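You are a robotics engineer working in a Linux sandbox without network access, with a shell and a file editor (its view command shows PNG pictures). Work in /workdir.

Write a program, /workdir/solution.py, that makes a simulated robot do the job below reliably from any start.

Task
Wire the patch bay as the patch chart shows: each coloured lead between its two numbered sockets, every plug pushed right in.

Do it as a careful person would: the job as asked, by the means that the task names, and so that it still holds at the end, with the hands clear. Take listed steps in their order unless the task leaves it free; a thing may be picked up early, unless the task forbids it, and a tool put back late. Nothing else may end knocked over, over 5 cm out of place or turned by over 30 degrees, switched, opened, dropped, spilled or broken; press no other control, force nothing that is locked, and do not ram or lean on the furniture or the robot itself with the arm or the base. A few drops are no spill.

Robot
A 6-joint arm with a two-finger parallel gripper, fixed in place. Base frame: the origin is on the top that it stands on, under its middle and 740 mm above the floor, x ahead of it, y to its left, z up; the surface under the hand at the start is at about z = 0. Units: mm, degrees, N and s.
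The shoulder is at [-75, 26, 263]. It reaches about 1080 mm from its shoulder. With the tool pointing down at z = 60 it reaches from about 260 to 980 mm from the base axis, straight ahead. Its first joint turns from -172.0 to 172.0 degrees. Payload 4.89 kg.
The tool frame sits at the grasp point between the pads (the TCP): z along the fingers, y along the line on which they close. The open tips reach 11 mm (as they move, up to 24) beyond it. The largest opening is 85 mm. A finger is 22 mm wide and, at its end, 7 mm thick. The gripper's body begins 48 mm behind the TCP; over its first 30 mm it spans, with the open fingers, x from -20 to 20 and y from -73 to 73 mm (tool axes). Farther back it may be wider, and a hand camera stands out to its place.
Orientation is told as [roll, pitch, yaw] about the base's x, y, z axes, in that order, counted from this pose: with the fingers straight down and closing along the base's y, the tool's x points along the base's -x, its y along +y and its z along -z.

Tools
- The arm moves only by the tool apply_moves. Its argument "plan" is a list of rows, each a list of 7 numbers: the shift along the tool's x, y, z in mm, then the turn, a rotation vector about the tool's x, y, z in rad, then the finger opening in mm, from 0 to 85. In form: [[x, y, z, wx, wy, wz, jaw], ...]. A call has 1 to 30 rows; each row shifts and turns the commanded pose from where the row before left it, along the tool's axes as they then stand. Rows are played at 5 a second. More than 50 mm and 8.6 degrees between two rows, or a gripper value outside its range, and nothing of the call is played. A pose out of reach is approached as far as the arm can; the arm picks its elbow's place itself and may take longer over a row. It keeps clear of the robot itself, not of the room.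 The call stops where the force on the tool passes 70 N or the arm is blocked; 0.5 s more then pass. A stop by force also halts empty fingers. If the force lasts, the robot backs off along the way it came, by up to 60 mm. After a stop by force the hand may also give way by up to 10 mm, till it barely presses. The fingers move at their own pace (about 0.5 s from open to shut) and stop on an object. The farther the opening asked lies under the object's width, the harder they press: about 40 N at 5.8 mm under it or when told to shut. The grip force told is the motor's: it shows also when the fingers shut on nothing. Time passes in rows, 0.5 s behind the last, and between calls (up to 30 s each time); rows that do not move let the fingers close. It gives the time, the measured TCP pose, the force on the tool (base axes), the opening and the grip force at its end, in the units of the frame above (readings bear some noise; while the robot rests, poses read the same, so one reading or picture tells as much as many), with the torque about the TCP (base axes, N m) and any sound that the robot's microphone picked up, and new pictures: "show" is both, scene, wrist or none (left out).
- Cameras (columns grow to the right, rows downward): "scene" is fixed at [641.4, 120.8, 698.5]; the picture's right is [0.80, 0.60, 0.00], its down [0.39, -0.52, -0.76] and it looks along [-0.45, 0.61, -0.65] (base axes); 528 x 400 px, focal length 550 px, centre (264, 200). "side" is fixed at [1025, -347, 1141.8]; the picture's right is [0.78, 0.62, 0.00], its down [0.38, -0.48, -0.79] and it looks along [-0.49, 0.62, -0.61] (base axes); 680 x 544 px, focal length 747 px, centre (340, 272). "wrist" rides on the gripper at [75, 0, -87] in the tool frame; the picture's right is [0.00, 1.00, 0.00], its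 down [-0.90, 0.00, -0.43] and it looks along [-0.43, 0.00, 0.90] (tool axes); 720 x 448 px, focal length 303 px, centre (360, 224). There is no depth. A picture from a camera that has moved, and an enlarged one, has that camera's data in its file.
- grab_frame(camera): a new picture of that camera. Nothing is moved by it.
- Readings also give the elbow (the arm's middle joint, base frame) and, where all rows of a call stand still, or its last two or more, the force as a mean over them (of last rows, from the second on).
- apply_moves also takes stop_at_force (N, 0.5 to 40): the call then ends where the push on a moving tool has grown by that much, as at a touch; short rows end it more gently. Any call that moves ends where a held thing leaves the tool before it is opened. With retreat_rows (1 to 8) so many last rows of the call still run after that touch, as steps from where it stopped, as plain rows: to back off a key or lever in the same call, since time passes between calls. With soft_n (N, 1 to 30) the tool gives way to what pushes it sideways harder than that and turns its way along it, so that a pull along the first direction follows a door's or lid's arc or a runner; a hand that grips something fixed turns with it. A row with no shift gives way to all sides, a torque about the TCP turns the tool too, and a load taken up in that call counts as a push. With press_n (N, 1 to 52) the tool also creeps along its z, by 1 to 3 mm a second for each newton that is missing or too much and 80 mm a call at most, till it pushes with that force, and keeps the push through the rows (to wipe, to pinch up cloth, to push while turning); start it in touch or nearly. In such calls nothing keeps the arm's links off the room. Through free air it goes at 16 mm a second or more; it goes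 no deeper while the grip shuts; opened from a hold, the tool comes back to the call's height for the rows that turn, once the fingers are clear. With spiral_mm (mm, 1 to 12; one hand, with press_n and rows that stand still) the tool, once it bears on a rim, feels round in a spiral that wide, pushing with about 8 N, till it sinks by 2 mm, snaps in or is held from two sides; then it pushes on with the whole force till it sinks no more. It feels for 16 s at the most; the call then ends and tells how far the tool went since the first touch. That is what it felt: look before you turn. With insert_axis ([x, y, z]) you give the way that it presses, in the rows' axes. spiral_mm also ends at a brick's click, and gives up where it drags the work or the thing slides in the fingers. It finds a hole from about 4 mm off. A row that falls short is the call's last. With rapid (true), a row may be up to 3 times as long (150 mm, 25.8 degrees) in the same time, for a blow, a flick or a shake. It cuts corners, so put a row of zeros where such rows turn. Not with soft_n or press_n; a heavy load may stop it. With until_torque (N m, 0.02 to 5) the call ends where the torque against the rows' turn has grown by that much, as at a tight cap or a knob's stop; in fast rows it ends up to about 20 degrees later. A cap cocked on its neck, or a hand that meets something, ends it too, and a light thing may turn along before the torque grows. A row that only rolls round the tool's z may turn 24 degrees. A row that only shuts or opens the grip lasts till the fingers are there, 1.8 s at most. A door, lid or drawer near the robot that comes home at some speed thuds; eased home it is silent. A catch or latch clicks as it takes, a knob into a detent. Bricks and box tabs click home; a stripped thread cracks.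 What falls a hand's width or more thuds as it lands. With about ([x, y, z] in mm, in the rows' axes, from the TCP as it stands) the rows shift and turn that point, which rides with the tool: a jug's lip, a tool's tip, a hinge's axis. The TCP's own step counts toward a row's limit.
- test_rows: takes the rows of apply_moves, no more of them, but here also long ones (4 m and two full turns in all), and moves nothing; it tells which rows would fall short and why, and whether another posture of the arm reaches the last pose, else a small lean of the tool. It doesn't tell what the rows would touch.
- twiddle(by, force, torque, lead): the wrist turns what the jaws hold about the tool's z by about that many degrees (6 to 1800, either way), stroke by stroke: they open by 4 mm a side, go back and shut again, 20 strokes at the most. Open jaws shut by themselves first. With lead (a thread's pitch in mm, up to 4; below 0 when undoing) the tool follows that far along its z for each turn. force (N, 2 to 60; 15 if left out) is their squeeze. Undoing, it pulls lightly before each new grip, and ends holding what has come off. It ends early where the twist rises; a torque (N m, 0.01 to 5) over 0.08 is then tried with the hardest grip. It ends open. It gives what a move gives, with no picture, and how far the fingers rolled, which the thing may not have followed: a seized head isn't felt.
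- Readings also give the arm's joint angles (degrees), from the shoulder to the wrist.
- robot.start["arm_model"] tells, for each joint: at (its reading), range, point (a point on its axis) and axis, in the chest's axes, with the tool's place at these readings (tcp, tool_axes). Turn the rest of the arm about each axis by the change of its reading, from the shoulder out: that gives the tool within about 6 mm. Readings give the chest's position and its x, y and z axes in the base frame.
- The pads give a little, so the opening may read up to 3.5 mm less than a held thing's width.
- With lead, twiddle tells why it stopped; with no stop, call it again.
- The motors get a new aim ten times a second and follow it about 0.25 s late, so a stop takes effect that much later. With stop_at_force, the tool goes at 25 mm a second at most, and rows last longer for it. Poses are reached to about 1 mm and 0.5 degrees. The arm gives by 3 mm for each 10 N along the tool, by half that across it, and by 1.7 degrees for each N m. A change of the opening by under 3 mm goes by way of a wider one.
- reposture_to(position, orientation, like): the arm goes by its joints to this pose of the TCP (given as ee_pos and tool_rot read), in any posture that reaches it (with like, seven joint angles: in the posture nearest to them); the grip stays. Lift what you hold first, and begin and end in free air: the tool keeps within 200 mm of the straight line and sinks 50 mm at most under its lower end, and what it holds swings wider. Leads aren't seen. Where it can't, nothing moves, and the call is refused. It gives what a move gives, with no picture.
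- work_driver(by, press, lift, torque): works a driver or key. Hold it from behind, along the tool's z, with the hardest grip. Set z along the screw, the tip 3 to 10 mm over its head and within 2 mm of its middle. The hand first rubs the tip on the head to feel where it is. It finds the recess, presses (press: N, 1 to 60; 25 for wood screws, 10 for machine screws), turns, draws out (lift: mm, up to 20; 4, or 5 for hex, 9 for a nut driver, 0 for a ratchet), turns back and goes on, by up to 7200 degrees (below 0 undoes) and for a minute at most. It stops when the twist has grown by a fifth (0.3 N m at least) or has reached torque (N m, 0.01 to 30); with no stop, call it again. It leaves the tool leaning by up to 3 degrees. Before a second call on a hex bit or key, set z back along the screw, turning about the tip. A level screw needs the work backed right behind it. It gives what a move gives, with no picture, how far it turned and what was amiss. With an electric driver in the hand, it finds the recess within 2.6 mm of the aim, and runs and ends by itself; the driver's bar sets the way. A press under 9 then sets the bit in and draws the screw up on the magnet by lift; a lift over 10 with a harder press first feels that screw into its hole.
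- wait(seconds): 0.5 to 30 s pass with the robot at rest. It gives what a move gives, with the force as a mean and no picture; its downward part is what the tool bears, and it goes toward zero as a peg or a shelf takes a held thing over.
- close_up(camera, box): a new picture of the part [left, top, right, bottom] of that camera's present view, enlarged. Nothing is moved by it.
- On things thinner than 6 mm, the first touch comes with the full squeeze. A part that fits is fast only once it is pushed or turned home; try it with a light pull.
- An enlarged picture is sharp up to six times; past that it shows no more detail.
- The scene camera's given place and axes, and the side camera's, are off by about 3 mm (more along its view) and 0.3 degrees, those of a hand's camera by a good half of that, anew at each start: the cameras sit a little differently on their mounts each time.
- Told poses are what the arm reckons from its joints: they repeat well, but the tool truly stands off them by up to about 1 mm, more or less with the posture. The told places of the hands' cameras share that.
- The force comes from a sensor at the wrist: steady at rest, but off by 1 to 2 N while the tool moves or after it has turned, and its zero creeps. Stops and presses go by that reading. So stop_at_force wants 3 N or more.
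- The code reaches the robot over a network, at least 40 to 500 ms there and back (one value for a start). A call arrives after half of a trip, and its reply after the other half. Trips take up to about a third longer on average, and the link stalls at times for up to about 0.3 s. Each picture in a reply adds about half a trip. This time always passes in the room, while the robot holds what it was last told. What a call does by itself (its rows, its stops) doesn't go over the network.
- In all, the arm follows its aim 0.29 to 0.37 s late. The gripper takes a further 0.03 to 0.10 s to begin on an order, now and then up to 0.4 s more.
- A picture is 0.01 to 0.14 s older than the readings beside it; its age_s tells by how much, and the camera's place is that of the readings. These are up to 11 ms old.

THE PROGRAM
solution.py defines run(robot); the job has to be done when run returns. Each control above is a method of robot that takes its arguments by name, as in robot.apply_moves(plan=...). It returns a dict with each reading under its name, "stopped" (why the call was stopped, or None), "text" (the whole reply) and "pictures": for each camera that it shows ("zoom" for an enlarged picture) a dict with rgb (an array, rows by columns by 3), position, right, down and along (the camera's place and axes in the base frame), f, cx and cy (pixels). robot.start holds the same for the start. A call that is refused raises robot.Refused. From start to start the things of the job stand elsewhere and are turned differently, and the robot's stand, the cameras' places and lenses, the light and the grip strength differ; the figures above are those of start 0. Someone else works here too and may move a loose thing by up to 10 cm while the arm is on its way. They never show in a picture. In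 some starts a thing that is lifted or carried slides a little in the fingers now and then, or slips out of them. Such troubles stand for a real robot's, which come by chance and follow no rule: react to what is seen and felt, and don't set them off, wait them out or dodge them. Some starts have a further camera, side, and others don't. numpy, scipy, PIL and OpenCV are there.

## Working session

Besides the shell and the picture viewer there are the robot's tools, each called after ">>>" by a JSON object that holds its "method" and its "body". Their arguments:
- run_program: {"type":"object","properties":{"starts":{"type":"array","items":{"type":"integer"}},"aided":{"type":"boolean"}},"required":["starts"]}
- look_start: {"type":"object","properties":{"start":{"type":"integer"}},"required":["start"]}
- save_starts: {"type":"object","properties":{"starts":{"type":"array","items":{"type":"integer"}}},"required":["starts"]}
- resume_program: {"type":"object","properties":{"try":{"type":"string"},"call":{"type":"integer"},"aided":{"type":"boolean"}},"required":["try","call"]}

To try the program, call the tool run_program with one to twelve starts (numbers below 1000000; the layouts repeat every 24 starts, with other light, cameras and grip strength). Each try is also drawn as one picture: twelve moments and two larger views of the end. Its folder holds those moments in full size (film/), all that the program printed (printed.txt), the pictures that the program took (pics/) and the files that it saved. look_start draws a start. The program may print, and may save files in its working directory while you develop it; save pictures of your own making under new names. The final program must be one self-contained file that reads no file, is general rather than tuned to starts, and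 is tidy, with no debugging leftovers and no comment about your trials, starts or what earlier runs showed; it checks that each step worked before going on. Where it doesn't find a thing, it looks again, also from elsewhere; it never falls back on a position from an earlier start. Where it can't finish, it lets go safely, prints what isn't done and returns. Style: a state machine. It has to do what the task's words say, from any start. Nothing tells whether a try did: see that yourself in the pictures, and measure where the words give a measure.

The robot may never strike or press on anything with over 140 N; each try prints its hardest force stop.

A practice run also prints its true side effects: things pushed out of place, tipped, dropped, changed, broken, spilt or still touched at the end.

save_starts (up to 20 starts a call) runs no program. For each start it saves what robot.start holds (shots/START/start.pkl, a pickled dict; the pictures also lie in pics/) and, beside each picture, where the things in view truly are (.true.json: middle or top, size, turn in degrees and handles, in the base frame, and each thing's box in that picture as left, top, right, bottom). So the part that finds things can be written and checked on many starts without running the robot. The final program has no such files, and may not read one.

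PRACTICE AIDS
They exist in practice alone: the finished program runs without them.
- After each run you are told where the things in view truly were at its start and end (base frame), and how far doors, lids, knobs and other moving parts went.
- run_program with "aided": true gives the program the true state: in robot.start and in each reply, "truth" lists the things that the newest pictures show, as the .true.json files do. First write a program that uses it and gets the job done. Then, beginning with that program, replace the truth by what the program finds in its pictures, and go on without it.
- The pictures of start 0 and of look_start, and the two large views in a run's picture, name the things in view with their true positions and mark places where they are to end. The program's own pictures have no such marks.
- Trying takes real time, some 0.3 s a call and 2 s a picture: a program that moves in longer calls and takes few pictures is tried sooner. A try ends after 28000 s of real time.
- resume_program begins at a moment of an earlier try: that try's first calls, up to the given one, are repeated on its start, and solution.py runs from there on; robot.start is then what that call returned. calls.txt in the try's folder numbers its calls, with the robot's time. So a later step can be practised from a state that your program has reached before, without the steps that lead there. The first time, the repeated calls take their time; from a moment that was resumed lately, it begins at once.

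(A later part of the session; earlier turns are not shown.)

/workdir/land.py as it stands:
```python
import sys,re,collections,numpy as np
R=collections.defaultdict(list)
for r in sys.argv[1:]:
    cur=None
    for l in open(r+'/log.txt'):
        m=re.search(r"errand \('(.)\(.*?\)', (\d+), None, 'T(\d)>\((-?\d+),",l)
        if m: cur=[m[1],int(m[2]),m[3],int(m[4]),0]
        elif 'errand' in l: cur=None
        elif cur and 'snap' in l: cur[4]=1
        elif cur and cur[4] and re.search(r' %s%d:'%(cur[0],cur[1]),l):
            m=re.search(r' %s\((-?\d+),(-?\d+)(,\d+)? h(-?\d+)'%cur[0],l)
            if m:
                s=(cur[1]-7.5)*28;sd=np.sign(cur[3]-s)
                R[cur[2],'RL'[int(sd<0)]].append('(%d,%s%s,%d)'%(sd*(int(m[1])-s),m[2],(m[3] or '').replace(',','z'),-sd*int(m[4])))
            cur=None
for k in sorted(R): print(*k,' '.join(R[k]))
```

```bash
cd /workdir && cat parts/80_job* build.sh devhook.py
```

```text
# ---------------------------------------------------------------- the job

class Job:
    """The state machine. Each state is a method that returns the next state, or None at the end."""

    def __init__(self, robot):
        self.robot, self.arm = robot, Arm(robot)
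        self.mount = np.zeros(7)
        self.bay = self.chart = None
        self.plugs = {colour: [] for colour in COLOURS}
        self.home = {}  # socket: the colour of the plug that was pushed right into it
        self.failures = []  # places where a grip failed
        self.attempts = Counter()
        self.errand = self.grasp = self.seat = self.backdrop = self.unloaded = None

    def run(self):
        state = self.find_bay
        try:
            while state:
                dstate(self, state)  #DEV
                state = state()
        except (GiveUp, self.robot.Refused) as reason:
            self.stand_down(reason)

    # -- helpers

    def attempt(self, what, limit):
        """Count one more try at something, and give up beyond the limit."""
        self.attempts[what] += 1
        if self.attempts[what] > limit:
            raise GiveUp(f"could not {what}")
        return self.attempts[what] - 1

    def over_bay(self, s, d, z, turn=0.0, pitch=0.0):
        return Pose(self.bay.world([s, d, z]), self.bay.heading + turn, pitch)

    def picture(self, box=None):
        reply = self.robot.close_up(camera="wrist", box=box) if box else self.robot.grab_frame(camera="wrist")
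        dtruth(reply)  #DEV
        return View(next(iter(reply["pictures"].values())), self.mount, self.arm.pose, self.arm.width)

    def look(self, pose, jaw=None):
        self.arm.travel(self.arm.within_reach(pose), jaw=jaw, rest=1)
        return self.picture()

    def rise(self, z, step=45.0):
        if self.arm.pose.position[2] < z - 5:
            self.arm.travel(self.arm.within_reach(self.arm.pose.at_height(z)), step=step)

    def holding(self):
        return abs(self.arm.width - 2 * BODY_RADIUS) < 1.6

    def pose_for(self, tip):
        """The hand's pose that has the held plug level, square to the bay, with its tip at (s, d, z)."""
        pose = Pose(np.zeros(3), self.bay.heading, -self.seat[3])
        return pose.moved(self.bay.world(tip) - held_plug("", pose, self.seat).point(PIN_LENGTH))

    def tip(self):
        return self.bay.local(held_plug("", self.arm.pose, self.seat).point(PIN_LENGTH))

    def let_go(self):
        arm = self.arm
        arm.grip(max(RELEASE_OPENING, arm.width + 4))
        self.seat = None
        arm.travel(arm.aim.moved(-45 * arm.aim.axes[:, 2]), step=15)
        self.rise(CARRY_Z)

    def carry(self, *poses, touch=None):
        """Take the held plug through the poses; False if it is lost or held back on the way."""
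        poses = [self.arm.within_reach(pose) for pose in poses]
        return self.arm.travel(*poses, step=22, rest=2, touch=touch) and self.holding()

    def hang(self, touch=None):
        """Raise the held plug until its whole lead hangs free."""
        s = np.clip(self.bay.local(self.arm.pose.position)[0], -BAY_HALF_LENGTH, BAY_HALF_LENGTH)
        return self.carry(self.over_bay(s, 90, HANG_Z), touch=touch)

    def lower(self, throw, frame, side):
        """Lower a hanging lead so that its free plug is laid down on top of whatever lies there."""
        above, *route = throw.poses(frame, side)
        return self.carry(above) and self.carry(*route)

    def track_bay(self, views):
        """Follow a small shift of the bay; False if the views do not show it about where it was."""
        bay, _ = fit_bay(views, self.bay)
        found = confirmed(views, bay) > 0.5
        dlog('  track', confirmed(views, bay), self.bay.local(bay.origin), wrap(bay.heading - self.bay.heading))  #DEV
        if found:
            self.bay = bay
        return found

    def bay_viewpoints(self):
        """Poses to look for the bay from: where the fixed cameras suggest, then all over the table."""
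        hints = []
        for camera in set(self.robot.start["pictures"]) - {"wrist"}:
            view = View(self.robot.grab_frame(camera=camera)["pictures"][camera])
            score, bay = search_bay(view, view.on_level(view.centre, BAY_TOP), 500, np.arange(0, 360, 4.0))
            turn = 180 * (bay.local(view.position)[1] < 0)
            hints.append((score, bay.world([0, -20, 0]), bay.heading + turn))
        for _, middle, heading in sorted(hints, key=lambda hint: -hint[0]):
            yield Pose(middle - 80 * direction(heading) + UP * HANG_Z, heading)
        ahead = heading_of(self.arm.outward(self.arm.pose.position))
        for swing, reach in itertools.product((0, 25, 50, 25, 0, -25, -50), (450, 700)):
            yield Pose(self.arm.shoulder + reach * direction(ahead + swing), ahead + swing + 90).at_height(HANG_Z)

    # -- states: getting to know the place

    def find_bay(self):
        self.attempt("keep track of the bay", 8)
        self.rise(HANG_Z)
        known = [self.over_bay(0, 60, HANG_Z)] if self.bay else []
        for pose in itertools.chain(known, self.bay_viewpoints()):
            view = self.look(pose)
            score, bay = search_bay(view, view.on_level(view.centre, BAY_TOP), 260, np.arange(0, 360, 4.0))
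            bay, _ = fit_bay([view], bay)
            dlog('  bay', score, confirmed([view], bay), bay.origin, bay.heading)  #DEV
            if score > 0.6 and confirmed([view], bay) > 0.45:
                self.bay = bay
                return self.approach if self.seat is not None else self.survey if self.chart else self.calibrate
        raise GiveUp("the patch bay was not found")

    def calibrate(self):
        """Find how the hand camera sits on its mount, from views of the bay."""
        views = [self.picture()]
        for place in ((0, 120, 130, 0, 40), (110, 70, 115, 25, 10), (0, 45, 110), (-110, 70, 115, -25, 10)):
            views.append(self.look(self.over_bay(*place)))
        bay, mount = fit_bay(views, self.bay, self.mount)
        dlog('  cal', mount, [confirmed([view], bay) for view in views]); dsave('cal', self, views)  #DEV
        if any(np.linalg.norm(fit_bay([view], bay)[0].origin - bay.origin) > 2 for view in views) or not self.track_bay(views[:1]):
            return self.find_bay
        self.bay, self.mount = bay, mount
        return self.read_chart

    def read_chart(self):
        """Read the chart from one place after another, until two readings agree."""
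        readings = []
        for s, z, turn, pitch in ((0, 255, 0, 70), (-50, 235, 0, 74), (70, 255, 0, 74), (0, 290, 0, 62),
                                  (-130, 255, -20, 70), (140, 255, 20, 70), (0, 200, 0, 80)):
            self.rise(200)
            view = self.look(self.over_bay(s, 130, z, turn, pitch))
            reading = read_chart(view, self.bay)
            dlog('  chart', reading); dsave('chart', self, [view])  #DEV
            if reading and reading in readings:
                self.chart = reading
                self.arm.travel(self.over_bay(s, 130, SURVEY_Z))
                return self.survey
            readings.append(reading)
        raise GiveUp("the patch chart could not be read")

    def survey(self):
        """Find all plugs, and check that those plugged in so far are still right in."""
        self.rise(CARRY_Z)
        views = []
        for places in (((-200, 140), (0, 100), (180, 140)), ((230, 20), (0, 220), (-260, 40))):
            if self.bay.local(self.arm.pose.position)[0] * places[0][0] < 0:
                places = places[::-1]
            views += [self.look(self.over_bay(s, d, SURVEY_Z, pitch=-5), jaw=85) for s, d in places]
            if not self.track_bay(views):
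                return self.find_bay
            scene = Scene(views, self.bay)
            for number, colour in list(self.home.items()):
                if not scene.still_seated(seated_plug(self.bay, colour, number)):
                    dlog('  !!! no longer home', number)  #DEV
                    del self.home[number]
            for colour in COLOURS:
                seated, expected = ([seated_plug(self.bay, colour, n) for n in self.chart[colour] if (n in self.home) == done]
                                    for done in (True, False))
                self.plugs[colour] = scene.plugs(colour, expected=expected, seated=seated)
            dsave('survey', self, views); dplugs(self)  #DEV
            if all(len(plugs) == 2 for plugs in self.plugs.values()):
                break
        return self.choose

    def choose(self):
        if len(self.home) == 2 * len(COLOURS):
            return self.finish
        self.attempt("finish in a reasonable number of moves", 45)
        self.attempt("dev limit", 26)  #DEV
        plan = Plan(self.arm, self.bay, self.chart, self.plugs, self.home, self.failures)
        self.errand = plan.next_errand(may_shift=self.attempts["shift a plug"] < 10)
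        dlog('  plan', ' '.join('%s%.1f' % (e.plug.colour[0], c) for c, e in plan.steps))  #DEV
        derrand(self)  #DEV
        if self.errand is None:
            self.attempt("find the remaining plugs", 2)
            return self.survey
        self.attempts["line the plug up"] = 0
        return self.inspect

    # -- states: picking a plug up

    def inspect(self):
        """Look at the chosen plug from three sides and work out a grip."""
        plug = self.errand.plug
        above = Pose(plug.middle, plug.heading).at_height(max(CARRY_Z, plug.middle[2] + 85))
        sides = [above.world(np.array([-65.0, aside, 0.0])) for aside in (-60, 60)]
        limit = max(WORK_HALF_LENGTH - 10, abs(self.bay.local(plug.middle)[0]))
        excess = sum(s - np.clip(s, -limit, limit) for s in self.bay.local(np.array(sides))[:, 0])
        sides.sort(key=lambda place: np.linalg.norm(place - self.arm.pose.position))
        views = [self.look(Pose(place - excess * self.bay.axes[:, 0], plug.heading, -5), jaw=30) for place in sides]
        views.append(self.look(above.moved(22 * direction(plug.heading))))
        scene = Scene(views, self.bay)
        found = [p for p in scene.plugs(plug.colour, plug.middle, [plug]) if np.linalg.norm(p.middle - plug.middle) < 14]
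        dsave('close', self, views)  #DEV
        if not found or scene.pattern_score(plug.colour, found[0].front[None], found[0].axis[None], views[-1]) < 0.35:
            self.failures.append(plug.middle)
            return self.survey
        plug = found[0]
        dplug(self, plug)  #DEV
        if plug.middle[2] < BODY_RADIUS + 1.5 and abs(plug.pitch) < 4:
            plug = replace(plug, front=plug.front * [1, 1, 0] + UP * BODY_RADIUS, pitch=0.0)
        self.errand.plug, (clutter, cables) = plug, scene.clutter(plug)
        self.grasp = best_grasp(self.arm, self.bay, plug, BODY_HOLDS if self.errand.socket else ANY_HOLDS, clutter)
        dlog('  grasp', *((self.grasp.pose.pitch, self.grasp.pose.roll, 'cost', self.grasp.cost, 'open', self.grasp.opening, self.grasp.seat, len(clutter), 'ENC' * int(self.grasp.encloses(cables))) if self.grasp else ['none']))  #DEV
        if self.grasp:
            put_off = sum(np.linalg.norm(place - plug.middle) < 12 for place in self.failures)
            doubts = (self.grasp.cost > 2.5) + 2 * self.grasp.encloses(cables)
            if self.errand.spot or socket_of(self.bay, plug) or put_off >= doubts:
                return self.take
        self.failures.append(plug.middle)
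        return self.choose

    def take(self):
        arm, pose, errand = self.arm, self.grasp.pose, self.errand
        back = -pose.axes[:, 2]
        arm.travel(arm.within_reach(pose.moved(65 * back)), jaw=self.grasp.opening)
        arm.move(pose.moved(22 * back), step=15, rest=2)
        self.unloaded = arm.force
        arm.move(pose, step=2.5, touch=6)
        short = (arm.pose.position - pose.position) @ back
        dlog('  down short', short, arm.stopped, arm.force)  #DEV
        if self.grasp.seat[2] + short < tip_depth(2 * BODY_RADIUS) - 1:
            arm.grip(0)
            dlog('  width', arm.width)  #DEV
            if errand.spot and arm.width > 4.5:
                return self.shift
            if self.holding():
                self.seat = self.grasp.seat + [0, 0, short, 0]
                return self.push if socket_of(self.bay, errand.plug) == errand.socket else self.lift
        self.failures.append(errand.plug.middle)
        self.let_go()
        return self.survey

    def shift(self):
        """Draw the plug out backward, and lay it where it will be easier to pick up."""
        self.attempts["shift a plug"] += 1
        arm, plug, spot = self.arm, self.errand.plug, self.errand.spot
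        here, there = (Frame(*p.front[:2], p.heading) for p in (plug, spot))
        grip = here.local(arm.aim.position) + UP * (spot.middle[2] - plug.middle[2] + 0.5)
        end = Pose(there.world(grip), spot.heading, arm.aim.pitch, arm.aim.roll)
        drawn = arm.aim.moved(4 * UP - max(20, 75 - self.bay.clearance(plug.front)) * direction(plug.heading))
        height = drawn.position[2] + 16
        route = (drawn, drawn.at_height(height), end.at_height(height))
        arm.travel(*map(arm.within_reach, route), step=5, touch=8)
        arm.move(arm.pose.at_height(end.position[2]), step=2.5, touch=4)
        return self.release

    def lift(self):
        """Draw the pin out from under whatever lies on it, and lift the plug; a loose lead comes along whole."""
        arm, errand = self.arm, self.errand
        drawn = arm.aim.moved(-(PIN_LENGTH + 5) * direction(errand.plug.heading))
        if socket_of(self.bay, errand.plug):
            arm.move(drawn.moved(-10 * errand.plug.axis), step=4)
        if not self.carry(drawn.moved(12 * UP), drawn.moved(40 * UP), touch=8):
            return self.release
        if not self.carry(drawn.at_height(CARRY_Z + 15)):
            return self.put_back
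        if errand.throw:
            loops = [lead_path(self.plugs[c]) for c in set(self.home.values()) if self.plugs[c]]
            snagged = any(trapped(plug, loop) for plug in self.plugs[errand.plug.colour] for loop in loops)
            if not (self.hang(touch=8 if snagged else None) and self.lower(errand.throw, self.bay.before(errand.socket), errand.side)):
                return self.put_back
        return self.approach

    def put_back(self):
        """The plug is gone or sits badly: lay whatever is left in the fingers back where it came from."""
        dlog('  !!! put back', self.arm.width, self.arm.stopped)  #DEV
        arm, plug, place = self.arm, self.errand.plug, self.grasp.pose
        if arm.width > 2:
            self.rise(CARRY_Z)
            route = [place.at_height(CARRY_Z), place.moved(30 * UP)]
            if self.errand.throw and np.linalg.norm((arm.pose.position - place.position)[:2]) > 100:
                route[:0] = [arm.pose.at_height(HANG_Z), *THROWS[0].poses(Frame(*plug.front[:2], plug.heading), self.errand.side)]
            arm.travel(*map(arm.within_reach, route), step=22)
            arm.move(place.moved(2 * UP), step=3, touch=4)
        return self.release

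    # -- states: plugging in

    def approach(self):
        """Bring the pin before its socket, a little high, and measure how the plug sits in the fingers."""
        arm, s = self.arm, socket_s(self.errand.socket)
        self.attempts["line the plug up"] += 1
        if self.attempts["line the plug up"] > 4:
            return self.put_back
        self.rise(CARRY_Z)
        arm.travel(self.over_bay(s, 42, 122), step=25, rest=1)
        if not self.holding():
            return self.put_back
        self.backdrop = self.picture(HELD_BOX)
        before = self.pose_for([s, 16, SOCKET_Z + TOUCH_HEIGHT + 6])
        arm.travel(before.at_height(CARRY_Z - 10), step=25)
        if not arm.travel(before, step=5, touch=6):
            return self.find_bay if self.holding() else self.put_back
        view = self.picture(HELD_BOX)
        seat, found = gauge_seat(self.backdrop, view, self.errand.plug.colour, self.seat)
        dlog('  gauge', self.seat, seat, found); dsave('held', self, [self.backdrop, view])  #DEV
        if found < 0.5 or not self.holding():
            return self.approach
        self.seat = seat
        seated = self.pose_for([s, -PIN_LENGTH, SOCKET_Z])
        if self.bay.clearance(seated.world(hand_points(RELEASE_OPENING))).min() < 1 or abs(seat[3]) > 22:
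            return self.put_back
        return self.line_up

    def line_up(self):
        """Rest the pin on the face above the socket, where one picture shows just how the two lie."""
        arm, number = self.arm, self.errand.socket
        s, z = socket_s(number), SOCKET_Z + TOUCH_HEIGHT
        if arm.travel(self.pose_for([s, 5, z]), step=3, touch=4) and arm.move(self.pose_for([s, -7, z]), step=1, touch=4):
            arm.travel(self.pose_for([s, 14, z]), step=5)
            return self.find_bay
        view = self.picture(HELD_BOX)
        ring = find_ring(view, self.bay, number, self.bay.world(self.tip()))
        dlog('  touch', self.tip(), None if ring is None else self.bay.local(ring) - [s, 0, 30]); dsave('touch', self, [self.backdrop, view])  #DEV
        arm.travel(arm.pose.moved(-4 * self.bay.inward))
        if ring is None:
            arm.travel(arm.pose.moved(-10 * self.bay.inward))
            return self.find_bay
        self.bay = Bay(*(ring - s * self.bay.axes[:, 0])[:2], self.bay.heading)
        seat, found = gauge_seat(self.backdrop, view, self.errand.plug.colour, self.seat, touching=self.bay)
        dlog('  gauge2', seat, found)  #DEV
        if found < 0.5 or abs(seat[3] - self.seat[3]) > 4:
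            arm.travel(arm.pose.moved(-10 * self.bay.inward))
            return self.approach
        self.seat = seat
        return self.insert

    def insert(self):
        """Slide the pin halfway in, and ease off what pushes it sideways."""
        arm, s = self.arm, socket_s(self.errand.socket)
        arm.travel(self.pose_for([s, 3, SOCKET_Z]), step=6, rest=2)
        self.unloaded = arm.force
        arm.move(self.pose_for([s, -13, SOCKET_Z]), step=1.5, touch=7, rest=2)
        sideways = (arm.force - self.unloaded) @ self.bay.axes
        dlog('  half', self.tip() - [s, 0, 30], sideways, arm.stopped)  #DEV
        if self.tip()[1] > -6:
            backed_off = arm.travel(arm.pose.moved((self.tip()[1] - 14) * self.bay.inward), step=4, touch=9)
            return self.approach if backed_off else self.release
        give = np.clip(sideways / [5.5, np.inf, 3.5] * (abs(sideways) > 2.5), -1.5, 1.5)
        if give.any():
            arm.move(arm.aim.moved(self.bay.axes @ give))
        return self.push

    def push(self):
        """Push on, a little harder each time, until the plug is heard to snap home."""
        arm, number = self.arm, self.errand.socket
        seated = self.pose_for([socket_s(number), -PIN_LENGTH, SOCKET_Z])
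        home = arm.aim.moved(self.bay.inward * ((seated.position - arm.aim.position) @ self.bay.inward))
        arm.heard = ""
        for beyond in (3.0, 4.2, 5.5, 7.0):
            arm.move(home.moved(beyond * self.bay.inward), step=2.5, rest=2)
            dlog('  push', beyond, self.tip() - [socket_s(number), 0, 30], (arm.force - self.unloaded) @ self.bay.axes, arm.heard, arm.stopped)  #DEV
            if "snap" in arm.heard or "click" in arm.heard:
                self.home[number] = self.errand.plug.colour
                break
        arm.move(arm.pose)
        return self.release

    def release(self):
        self.let_go()
        return self.survey

    # -- states: the end

    def finish(self):
        self.rise(SURVEY_Z)
        print("All leads are plugged in as the chart shows.")

    def stand_down(self, reason):
        """Put down what is held, clear the hand and say what is left."""
        try:
            if self.seat is not None:
                self.put_back()
                self.let_go()
            self.rise(SURVEY_Z)
        except self.robot.Refused:
            pass
        left = [f"{c} {n}" for c, numbers in (self.chart or {}).items() for n in numbers if n not in self.home]
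        print(f"Stopped: {reason}. Not plugged in: {', '.join(left) or 'any lead'}.")


def run(robot):
    Job(robot).run()
#!/bin/bash
cd /workdir
if [ "$1" = dev ]; then cat parts/*.py devhook.py > solution.py; else cat parts/*.py | grep -v '#DEV' > solution.py; fi
python3 -c "import ast;ast.parse(open('solution.py').read());import solution" && wc -l solution.py


# ---- dev hooks
import pickle as _pk, time as _time, traceback as _tb
cv2.setNumThreads(1)
np.set_printoptions(precision=1,suppress=True,linewidth=200)
_N=[0]; _TRUTH={}; _T0=_time.time(); _CALLS=[0]
def dlog(*a):
    with open('log.txt','a') as f: print(*[round(float(x),2) if isinstance(x,(float,np.floating)) else x[:60] if isinstance(x,str) and x.startswith('stopped') else x for x in a],file=f)
def dtruth(r):
    T=r.get('truth') or []
    _TRUTH['last']=T
def dstate(job,state): dlog('%s t=%.0f cpu=%.0f call=%d'%(state.__name__.upper(),_time.time()-_T0,_time.process_time(),_CALLS[0]))
def _pl(job,p):
    s,d,z=job.bay.local(p.front); return '%s(%.0f,%.0f%s h%.0f%s%s)'%(p.colour[0],s,d,',%.0f'%z*(abs(z-7)>2.5).item(),wrap(p.heading-job.bay.heading),' p%.0f'%p.pitch*int(abs(p.pitch)>3),' %.2f'%p.score*int(0<p.score<.75))
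def dplug(job,p): dlog('  plug',_pl(job,p))
def dplugs(job): dlog('  ',' '.join((_pl(job,p) if job.home.get(socket_of(job.bay,p))!=c else '%s%d:%.1f'%(c[0],socket_of(job.bay,p),job.bay.local(p.front)[1])) for c in COLOURS for p in job.plugs[c]),'MISSING' if sum(map(len,job.plugs.values()))<12 else '')
def derrand(job):
    e=job.errand
    dlog('  errand',e and (_pl(job,e.plug),e.socket,e.spot and 'shift'+_pl(job,e.spot)[1:],e.throw and 'T%d%s'%(THROWS.index(e.throw),_pl(job,replace(e.throw.landed(job.bay.before(e.socket),e.side),colour='>')))))
def dsave(tag,job,views,**kw):
    _N[0]+=1
    vs=[dict(picture={**v.picture,'rgb':cv2.imencode('.jpg',np.ascontiguousarray(v.picture['rgb']),[cv2.IMWRITE_JPEG_QUALITY,97,cv2.IMWRITE_JPEG_SAMPLING_FACTOR,0x111111])[1]},hand=(v.hand.position,v.hand.heading,v.hand.pitch,v.hand.roll),opening=v.opening) for v in views]
    e=job.errand
    _pk.dump(dict(views=vs,truth=_TRUTH.get('last'),bay=(*job.bay.origin[:2],job.bay.heading),mount=job.mount,seat=job.seat,home=dict(job.home),chart=job.chart,
        plug=e and (e.plug.colour,e.plug.front,e.plug.heading,e.plug.pitch),socket=e and e.socket,**kw),open('d%03d_%s.pkl'%(_N[0],tag),'wb'))
    dlog('  saved d%03d_%s'%(_N[0],tag))
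class _Count:
    def __init__(s,r): s.r=r; s.start=r.start; s.Refused=r.Refused
    def __getattr__(s,n):
        def f(**k):
            _CALLS[0]+=1
            r=getattr(s.r,n)(**k)
            if r.get('heard') and r['heard']!='snap': dlog('  !!! heard',r['heard'])
            if r.get('stopped') and 'as much as was asked' not in r['stopped']: dlog('  !!! stop:',' '+r['stopped'][:200],r.get('contact_force'))
            return r
        return f
_run=run
def run(robot):
    try: _run(_Count(robot))
    except Exception:
        dlog(_tb.format_exc()); print(_tb.format_exc()[-400:])
    dlog('END t=%.0f cpu=%.0f'%(_time.time()-_T0,_time.process_time()))
```

```bash
cd /workdir && python3 land.py runs/015* ; ls runs/015_start7 | head -30; sed -n '/call=385/,/call=440/p' runs/015_start7/log.txt; cat vs.py lib.py tc.py
```

```text
0 L (-36,30,7) (-2,29,27) (18,24,35)
0 R (64,57,52) (-33,30,10) (4,27,31)
1 L (90,121,62)
3 R (65,170z11,108) (91,141z10,88)
4 R (90,157,116) (71,199,135) (77,155,123) (82,183,125) (84,85,85) (90,146,110) (75,65,73) (76,182,126) (83,202,131)
calls.txt
d001_cal.pkl
d002_chart.pkl
d003_chart.pkl
d004_survey.pkl
d005_close.pkl
d006_held.pkl
d007_touch.pkl
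d008_survey.pkl
d009_close.pkl
d010_held.pkl
d011_touch.pkl
d012_survey.pkl
d013_close.pkl
d014_held.pkl
d015_touch.pkl
d016_survey.pkl
d017_close.pkl
d018_survey.pkl
d019_close.pkl
d020_held.pkl
d021_touch.pkl
d022_survey.pkl
d023_close.pkl
d024_survey.pkl
d025_close.pkl
d026_close.pkl
d027_close.pkl
d028_survey.pkl
d029_close.pkl
CHOOSE t=935 cpu=79 call=385
  plan w3.2 b-2.8 g-2.8
  errand ('w(93,30 h-10 0.74)', 14, None, None)
INSPECT t=935 cpu=79 call=385
  saved d045_close
  plug w(93,30 h-10)
  grasp 0.0 0 cost 1.09 open 19.0 [-21.    0.   17.5   0. ] 7804 
TAKE t=942 cpu=80 call=391
  down short 23.69 stopped in row 3: the force on the tool changed by as much a [-0.3 -0.6  2.3]
SURVEY t=955 cpu=80 call=397
  track 1.0 [ 0.1 -0.2  0. ] -0.05
  saved d046_survey
   r1:-0.0 r5:-0.0 o8:0.0 o10:0.0 y3:-0.0 y6:-0.0 g(-285,90 h-23) g(-247,106 h-21) b(264,130 h-24) b(303,146 h-24) w12:0.0 w(94,30 h-10) 
CHOOSE t=962 cpu=82 call=403
  plan w7.6 b-2.8 g-2.8
  errand ('w(94,30 h-10)', None, 'shift(-9,208 h92)', None)
INSPECT t=963 cpu=83 call=403
  saved d047_close
  plug w(93,30 h-10)
  grasp 0.0 0 cost 0.92 open 19.0 [-21.    0.   17.5   0. ] 7803 
TAKE t=971 cpu=84 call=409
  down short 21.69 stopped in row 4: the force on the tool changed by as much a [-0.2 -1.   2.7]
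SURVEY t=983 cpu=84 call=415
  track 1.0 [-0.1  0.1  0. ] 0.03
  saved d048_survey
   r1:0.0 r5:0.0 o8:-0.0 o10:-0.0 y3:0.0 y6:-0.0 g(-285,90 h-21) g(-246,106 h-23) b(303,146 h-24) b(264,130 h-24) w12:-0.0 w(93,30 h-10 0.74) 
CHOOSE t=990 cpu=87 call=421
  plan w12.2 b-2.8 g-2.8
  errand ('w(93,30 h-10 0.74)', None, 'shift(-9,208 h92)', None)
INSPECT t=991 cpu=88 call=421
  saved d049_close
  plug w(94,30 h-10)
  grasp 0.0 0 cost 0.93 open 19.0 [-21.    0.   17.5   0. ] 7807 
TAKE t=999 cpu=89 call=427
  down short 23.29 stopped in row 4: the force on the tool changed by as much a [ 0.4 -2.9  0.9]
SURVEY t=1012 cpu=89 call=433
  track 1.0 [-0.1  0.   0. ] -0.01
  saved d050_survey
   r1:-0.0 r5:-0.0 o8:0.0 o10:0.0 y3:-0.0 y6:0.0 g(-245,106 h-23) g(-285,90 h-22) b(304,146 h-24) b(264,130 h-24) w12:0.0 w(93,30 h-10 0.73) 
CHOOSE t=1019 cpu=90 call=439
  plan w16.7 b-2.8 g-2.8
  errand ('w(93,30 h-10 0.73)', None, 'shift(-9,208 h92)', None)
INSPECT t=1019 cpu=91 call=439
  saved d051_close
  plug w(94,30 h-10)
  grasp 0.0 0 cost 0.91 open 19.0 [-21.    0.   17.5   0. ] 7790 
TAKE t=1028 cpu=92 call=445
  down short 22.09 stopped in row 4: the force on the tool changed by as much a [-0.5  0.4  3.9]
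SURVEY t=1041 cpu=92 call=451
  track 1.0 [ 0.  -0.4  0. ] 0.02
  saved d052_survey
   r1:-0.0 r5:-0.0 o8:-0.0 o10:0.0 y3:-0.0 y6:-0.0 g(-285,90 h-21) g(-246,106 h-23) b(303,146 h-24 p-3) b(264,130 h-24) w12:0.0 w(93,30 h-10 0.73) 
CHOOSE t=1048 cpu=94 call=457
  plan w21.2 b-2.8 g-2.8
  errand ('w(93,30 h-10 0.73)', None, 'shift(-9,208 h92)', None)
INSPECT t=1049 cpu=95 call=457
  saved d053_close
  plug w(94,30 h-10)
  grasp 0.0 0 cost 0.93 open 19.0 [-21.    0.   17.5   0. ] 7797 
TAKE t=1056 cpu=96 call=463
  down short 23.49 stopped in row 3: the force on the tool changed by as much a [-0.1  0.1  2.3]
SURVEY t=1068 cpu=96 call=469
  track 1.0 [-0.1  0.2  0. ] -0.03
  saved d054_survey
   r1:-0.0 r5:-0.0 o8:0.0 o10:0.0 y3:-0.0 y6:-0.0 g(-285,90 h-22) g(-246,106 h-23) b(264,130 h-24) b(303,146 h-24) w12:0.0 w(93,30 h-10) 
CHOOSE t=1076 cpu=97 call=475
  plan w25.6 b-2.8 g-2.8
  errand ('w(93,30 h-10)', None, 'shift(-9,208 h92)', None)
INSPECT t=1077 cpu=98 call=475
  saved d055_close
  plug w(94,30 h-10)
  grasp 0.0 0 cost 0.91 open 19.0 [-21.    0.   17.5   0. ] 7800 
TAKE t=1085 cpu=100 call=481
  down short 21.79 stopped in row 4: the force on the tool changed by as much a [-0.5  0.9  4.3]
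SURVEY t=1099 cpu=100 call=487
  track 1.0 [-0.  0.  0.] 0.01
  saved d056_survey
   r1:0.0 r5:0.0 o8:-0.0 o10:-0.0 y3:0.0 y6:0.0 g(-285,90 h-22) g(-246,106 h-22) b(304,146 h-24 p-3) b(264,130 h-24) w12:-0.0 w(93,30 h-10 0.72) 
CHOOSE t=1107 cpu=102 call=493
  plan w30.2 b-2.8 g-2.8
  errand ('w(93,30 h-10 0.72)', None, 'shift(-9,208 h92)', None)
INSPECT t=1108 cpu=102 call=493
  saved d057_close
  plug w(94,30 h-10)
  grasp 0.0 0 cost 0.91 open 19.0 [-21.    0.   17.5   0. ] 7816 
TAKE t=1114 cpu=103 call=499
  down short 23.49 stopped in row 4: the force on the tool changed by as much a [0.1 0.2 2.1]
SURVEY t=1124 cpu=103 call=505
  track 1.0 [0.1 0.2 0. ] 0.01
  saved d058_survey
   r1:-0.0 r5:-0.0 o8:0.0 o10:0.0 y3:-0.0 y6:0.0 g(-245,106 h-24) g(-284,90 h-22) b(303,146 h-24) b(264,130 h-24) w12:0.0 w(93,30 h-10 0.74) 
CHOOSE t=1130 cpu=105 call=511
  plan w34.6 b-2.8 g-2.8
  errand ('w(93,30 h-10 0.74)', None, 'shift(-9,208 h92)', None)
INSPECT t=1131 cpu=106 call=511
  saved d059_close
  plug w(94,30 h-10)
  grasp 0.0 0 cost 0.91 open 19.0 [-21.    0.   17.5   0. ] 7792 
TAKE t=1139 cpu=107 call=517
  down short 21.69 stopped in row 4: the force on the tool changed by as much a [-0.5  1.   3. ]
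SURVEY t=1150 cpu=107 call=523
  track 1.0 [-0.  -0.1  0. ] -0.01
  saved d060_survey
   r1:0.0 r5:-0.0 o8:0.0 o10:0.0 y3:0.0 y6:0.0 g(-284,90 h-22) g(-246,106 h-23) b(303,146 h-25 p-3) b(264,130 h-24) w12:0.0 w(93,30 h-10 0.74) 
CHOOSE t=1159 cpu=109 call=529
  plan w39.2 b-2.8 g-2.8
  errand ('w(93,30 h-10 0.74)', None, 'shift(-9,208 h92)', None)
INSPECT t=1160 cpu=110 call=529
  saved d061_close
  plug w(94,30 h-10)
  grasp 0.0 0 cost 0.92 open 19.0 [-21.    0.   17.5   0. ] 7791 
TAKE t=1169 cpu=111 call=535
  down short 23.79 stopped in row 3: the force on the tool changed by as much a [-0.2 -0.1  3.1]
SURVEY t=1178 cpu=111 call=541
  track 1.0 [ 0.1 -0.1  0. ] -0.01
  saved d062_survey
   r1:-0.0 r5:-0.0 o8:0.0 o10:0.0 y3:-0.0 y6:-0.0 g(-246,106 h-22) g(-285,90 h-23) b(264,130 h-24) b(303,146 h-24) w12:0.0 w(93,30 h-10 0.74) 
CHOOSE t=1188 cpu=114 call=547
  plan w43.7 b-2.8 g-2.8
  errand ('w(93,30 h-10 0.74)', None, 'shift(-9,208 h92)', None)
INSPECT t=1189 cpu=115 call=547
  saved d063_close
  plug w(93,30 h-10)
  grasp 0.0 0 cost 0.92 open 19.0 [-21.    0.   17.5   0. ] 7800 
TAKE t=1198 cpu=116 call=553
  down short 21.79 stopped in row 4: the force on the tool changed by as much a [-0.1  0.1  4. ]
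SURVEY t=1209 cpu=116 call=559
  track 1.0 [-0.1  0.1  0. ] 0.0
  saved d064_survey
   r1:-0.0 r5:-0.0 o8:0.0 o10:0.0 y3:-0.0 y6:-0.0 g(-285,90 h-21) g(-245,106 h-24) b(264,130 h-24) b(303,146 h-24) w12:0.0 w(93,30 h-10 0.74) 
CHOOSE t=1217 cpu=118 call=565
  plan w48.1 b-2.8 g-2.8
  errand ('w(93,30 h-10 0.74)', None, 'shift(-9,208 h92)', None)
INSPECT t=1218 cpu=119 call=565
  saved d065_close
  plug w(93,30 h-10)
  grasp 0.0 0 cost 0.94 open 19.0 [-21.    0.   17.5   0. ] 7802 
TAKE t=1226 cpu=120 call=571
  down short 21.89 stopped in row 4: the force on the tool changed by as much a [0.2 1.2 4.3]
SURVEY t=1236 cpu=120 call=577
  track 1.0 [0.2 0.  0. ] -0.01
  saved d066_survey
   r1:0.0 r5:0.0 o8:-0.0 o10:-0.0 y3:0.0 y6:0.0 g(-285,90 h-21) g(-246,106 h-23) b(303,146 h-24) b(264,130 h-24) w12:-0.0 w(93,30 h-10 0.73) 
CHOOSE t=1243 cpu=122 call=583
  plan w52.7 b-2.8 g-2.8
  errand ('w(93,30 h-10 0.73)', None, 'shift(-9,208 h92)', None)
INSPECT t=1245 cpu=124 call=583
  saved d067_close
  plug w(93,30 h-10)
  grasp 0.0 0 cost 0.91 open 19.0 [-21.    0.   17.5   0. ] 7788 
TAKE t=1252 cpu=125 call=589
  down short 21.49 stopped in row 4: the force on the tool changed by as much a [-0.4  0.4  3.7]
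SURVEY t=1263 cpu=125 call=595
  track 1.0 [-0.2 -0.1  0. ] 0.02
  saved d068_survey
   r1:-0.0 r5:-0.0 o8:-0.0 o10:0.0 y3:-0.0 y6:-0.0 g(-246,106 h-22) g(-284,90 h-23) b(265,130 h-24) b(304,146 h-24) w12:0.0 w(93,30 h-10) 
CHOOSE t=1270 cpu=127 call=601
  plan w57.1 b-2.8 g-2.8
  errand ('w(93,30 h-10)', None, 'shift(-9,208 h92)', None)
INSPECT t=1271 cpu=128 call=601
  saved d069_close
  plug w(93,30 h-10)
  grasp 0.0 0 cost 0.94 open 19.0 [-21.    0.   17.5   0. ] 7791 
TAKE t=1278 cpu=129 call=607
  down short 21.59 stopped in row 4: the force on the tool changed by as much a [0.3 0.8 3.9]
SURVEY t=1290 cpu=129 call=613
  track 1.0 [0.1 0.2 0. ] 0.0
  saved d070_survey
   r1:-0.0 r5:-0.0 o8:0.0 o10:0.0 y3:-0.0 y6:-0.0 g(-285,90 h-22) g(-246,106 h-23) b(303,146 h-24) b(264,130 h-24) w12:0.0 w(93,30 h-10 0.72) 
CHOOSE t=1297 cpu=131 call=619
END t=1297 cpu=131
from lib import *
# view a saved survey/close with detections: vs.py file [cols scale]
d=dload(sys.argv[1]);S=Scene(d['views'],d['bay'])
P=[p for c in COLOURS for p in S.plugs(c,expected=[seated_plug(d['bay'],c,n) for n in d['chart'][c]])]
print(' '.join('%s(%.0f,%.0f,%.0f h%.0f p%.0f %.2f)'%(p.colour[0],*d['bay'].local(p.front),wrap(p.heading-d['bay'].heading),p.pitch,p.score) for p in P))
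show([draw_plugs(v,P) for v in d['views'][-4:]],2,float(sys.argv[2]) if len(sys.argv)>2 else .8)
import glob,pickle,time,sys
for _f in sorted(glob.glob('/workdir/parts/*.py')): exec(compile(open(_f).read(),_f,'exec'))
np.set_printoptions(precision=2,suppress=True,linewidth=200)
def dload(p):
    d=pickle.load(open(p,'rb'))
    d['views']=[View({**v['picture'],'rgb':cv2.imdecode(v['picture']['rgb'],1)},d.get('mount'),Pose(*v['hand']),v['opening']) for v in d['views']]
    if 'bay' in d: d['bay']=Bay(*d['bay'])
    return d
def show(ims,cols=2,scale=1,out='/workdir/tmp/a.png'):
    from mont import mont
    mont([np.ascontiguousarray(np.clip(i,0,255).astype(np.uint8)[:,:,::-1]) for i in ims],out,cols,scale)
def draw_plugs(v,plugs,im=None,k=1):
    im=np.ascontiguousarray(v.rgb.astype(np.uint8)) if im is None else im
    if k>1: im=cv2.resize(im,None,fx=k,fy=k,interpolation=cv2.INTER_CUBIC)
    for p in plugs:
        pts,_=plug_outline(p,v)
        for u in v.project(np.r_[p.front+pts@p.seen_from(v),p.point(np.array([10,20,30.]))]):
            cv2.circle(im,(int(u[0]*k),int(u[1]*k)),int(k>1),(255,0,255),-1)
    return im
def cmp_truth(p,truth):
    T=[t for t in truth or [] if t['name']==p.colour+' patch plug']
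    if not T: return None
    c=p.point(-5.);t=min(T,key=lambda t:np.linalg.norm(c-t['centre']))
    return np.r_[c-t['centre'],(p.heading-t['yaw'])%180-90,p.pitch,t.get('tilt',0)-90]
from lib import *
class R:
    def __init__(s,st): s.start=st
for f in sorted(sum((glob.glob(a) for a in sys.argv[1:]),[])):
    n=int(f.split('start')[1].split('/')[0])%24
    d=dload(f);arm=Arm(R(pickle.load(open(f'shots/{n}/start.pkl','rb'))));b=d['bay'];S=Scene(d['views'],b);p0=Plug(*d['plug'])
    t=time.time();P=[p for p in S.plugs(p0.colour,p0.middle,[p0]) if np.linalg.norm(p.middle-p0.middle)<14]
    if not P: print(f,'none');continue
    p=P[0];cl,cb=S.clutter(p);g=best_grasp(arm,b,p,BODY_HOLDS,cl)
    if g:
        x,y,z=g.pose.local(cb).T;k=np.sum((abs(x)<11)&(abs(y)<g.opening/2-1)&(z<g.seat[2]-BODY_RADIUS-1))
    if not g or g.cost>.5 or k>3: print(f[5:-10],p.colour,b.local(p.front).round(),g and 'cost %.1f open %d lean %.0f %.0f enc %d'%(g.cost,g.opening,g.pose.pitch,g.pose.roll,k),g and g.seat.round(1),'%.1fs'%(time.time()-t))
```

```bash
cd /workdir && python3 vs.py runs/015_start7/d047_close.pkl 1.0 && cp tmp/a.png tmp/b.png && python3 vs.py runs/015_start9/d028_close.pkl 1.0
```

```text
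r(-71,1,29 h1 p-2 1.00) o(70,1,30 h-1 p-0 1.00) o(14,1,29 h1 p-1 0.99) y(-42,1,30 h0 p-1 1.00) y(-130,2,26 h11 p-11 0.62) w(126,1,29 h-1 p-1 0.91) w(93,30,6 h-10 p-3 0.78)
r(-103,69,7 h4 p-1 0.96) r(-145,72,7 h5 p-1 0.94) g(43,1,31 h0 p1 0.70) g(23,21,6 h46 p-2 0.68) w(127,1,30 h-1 p-2 0.74)
```

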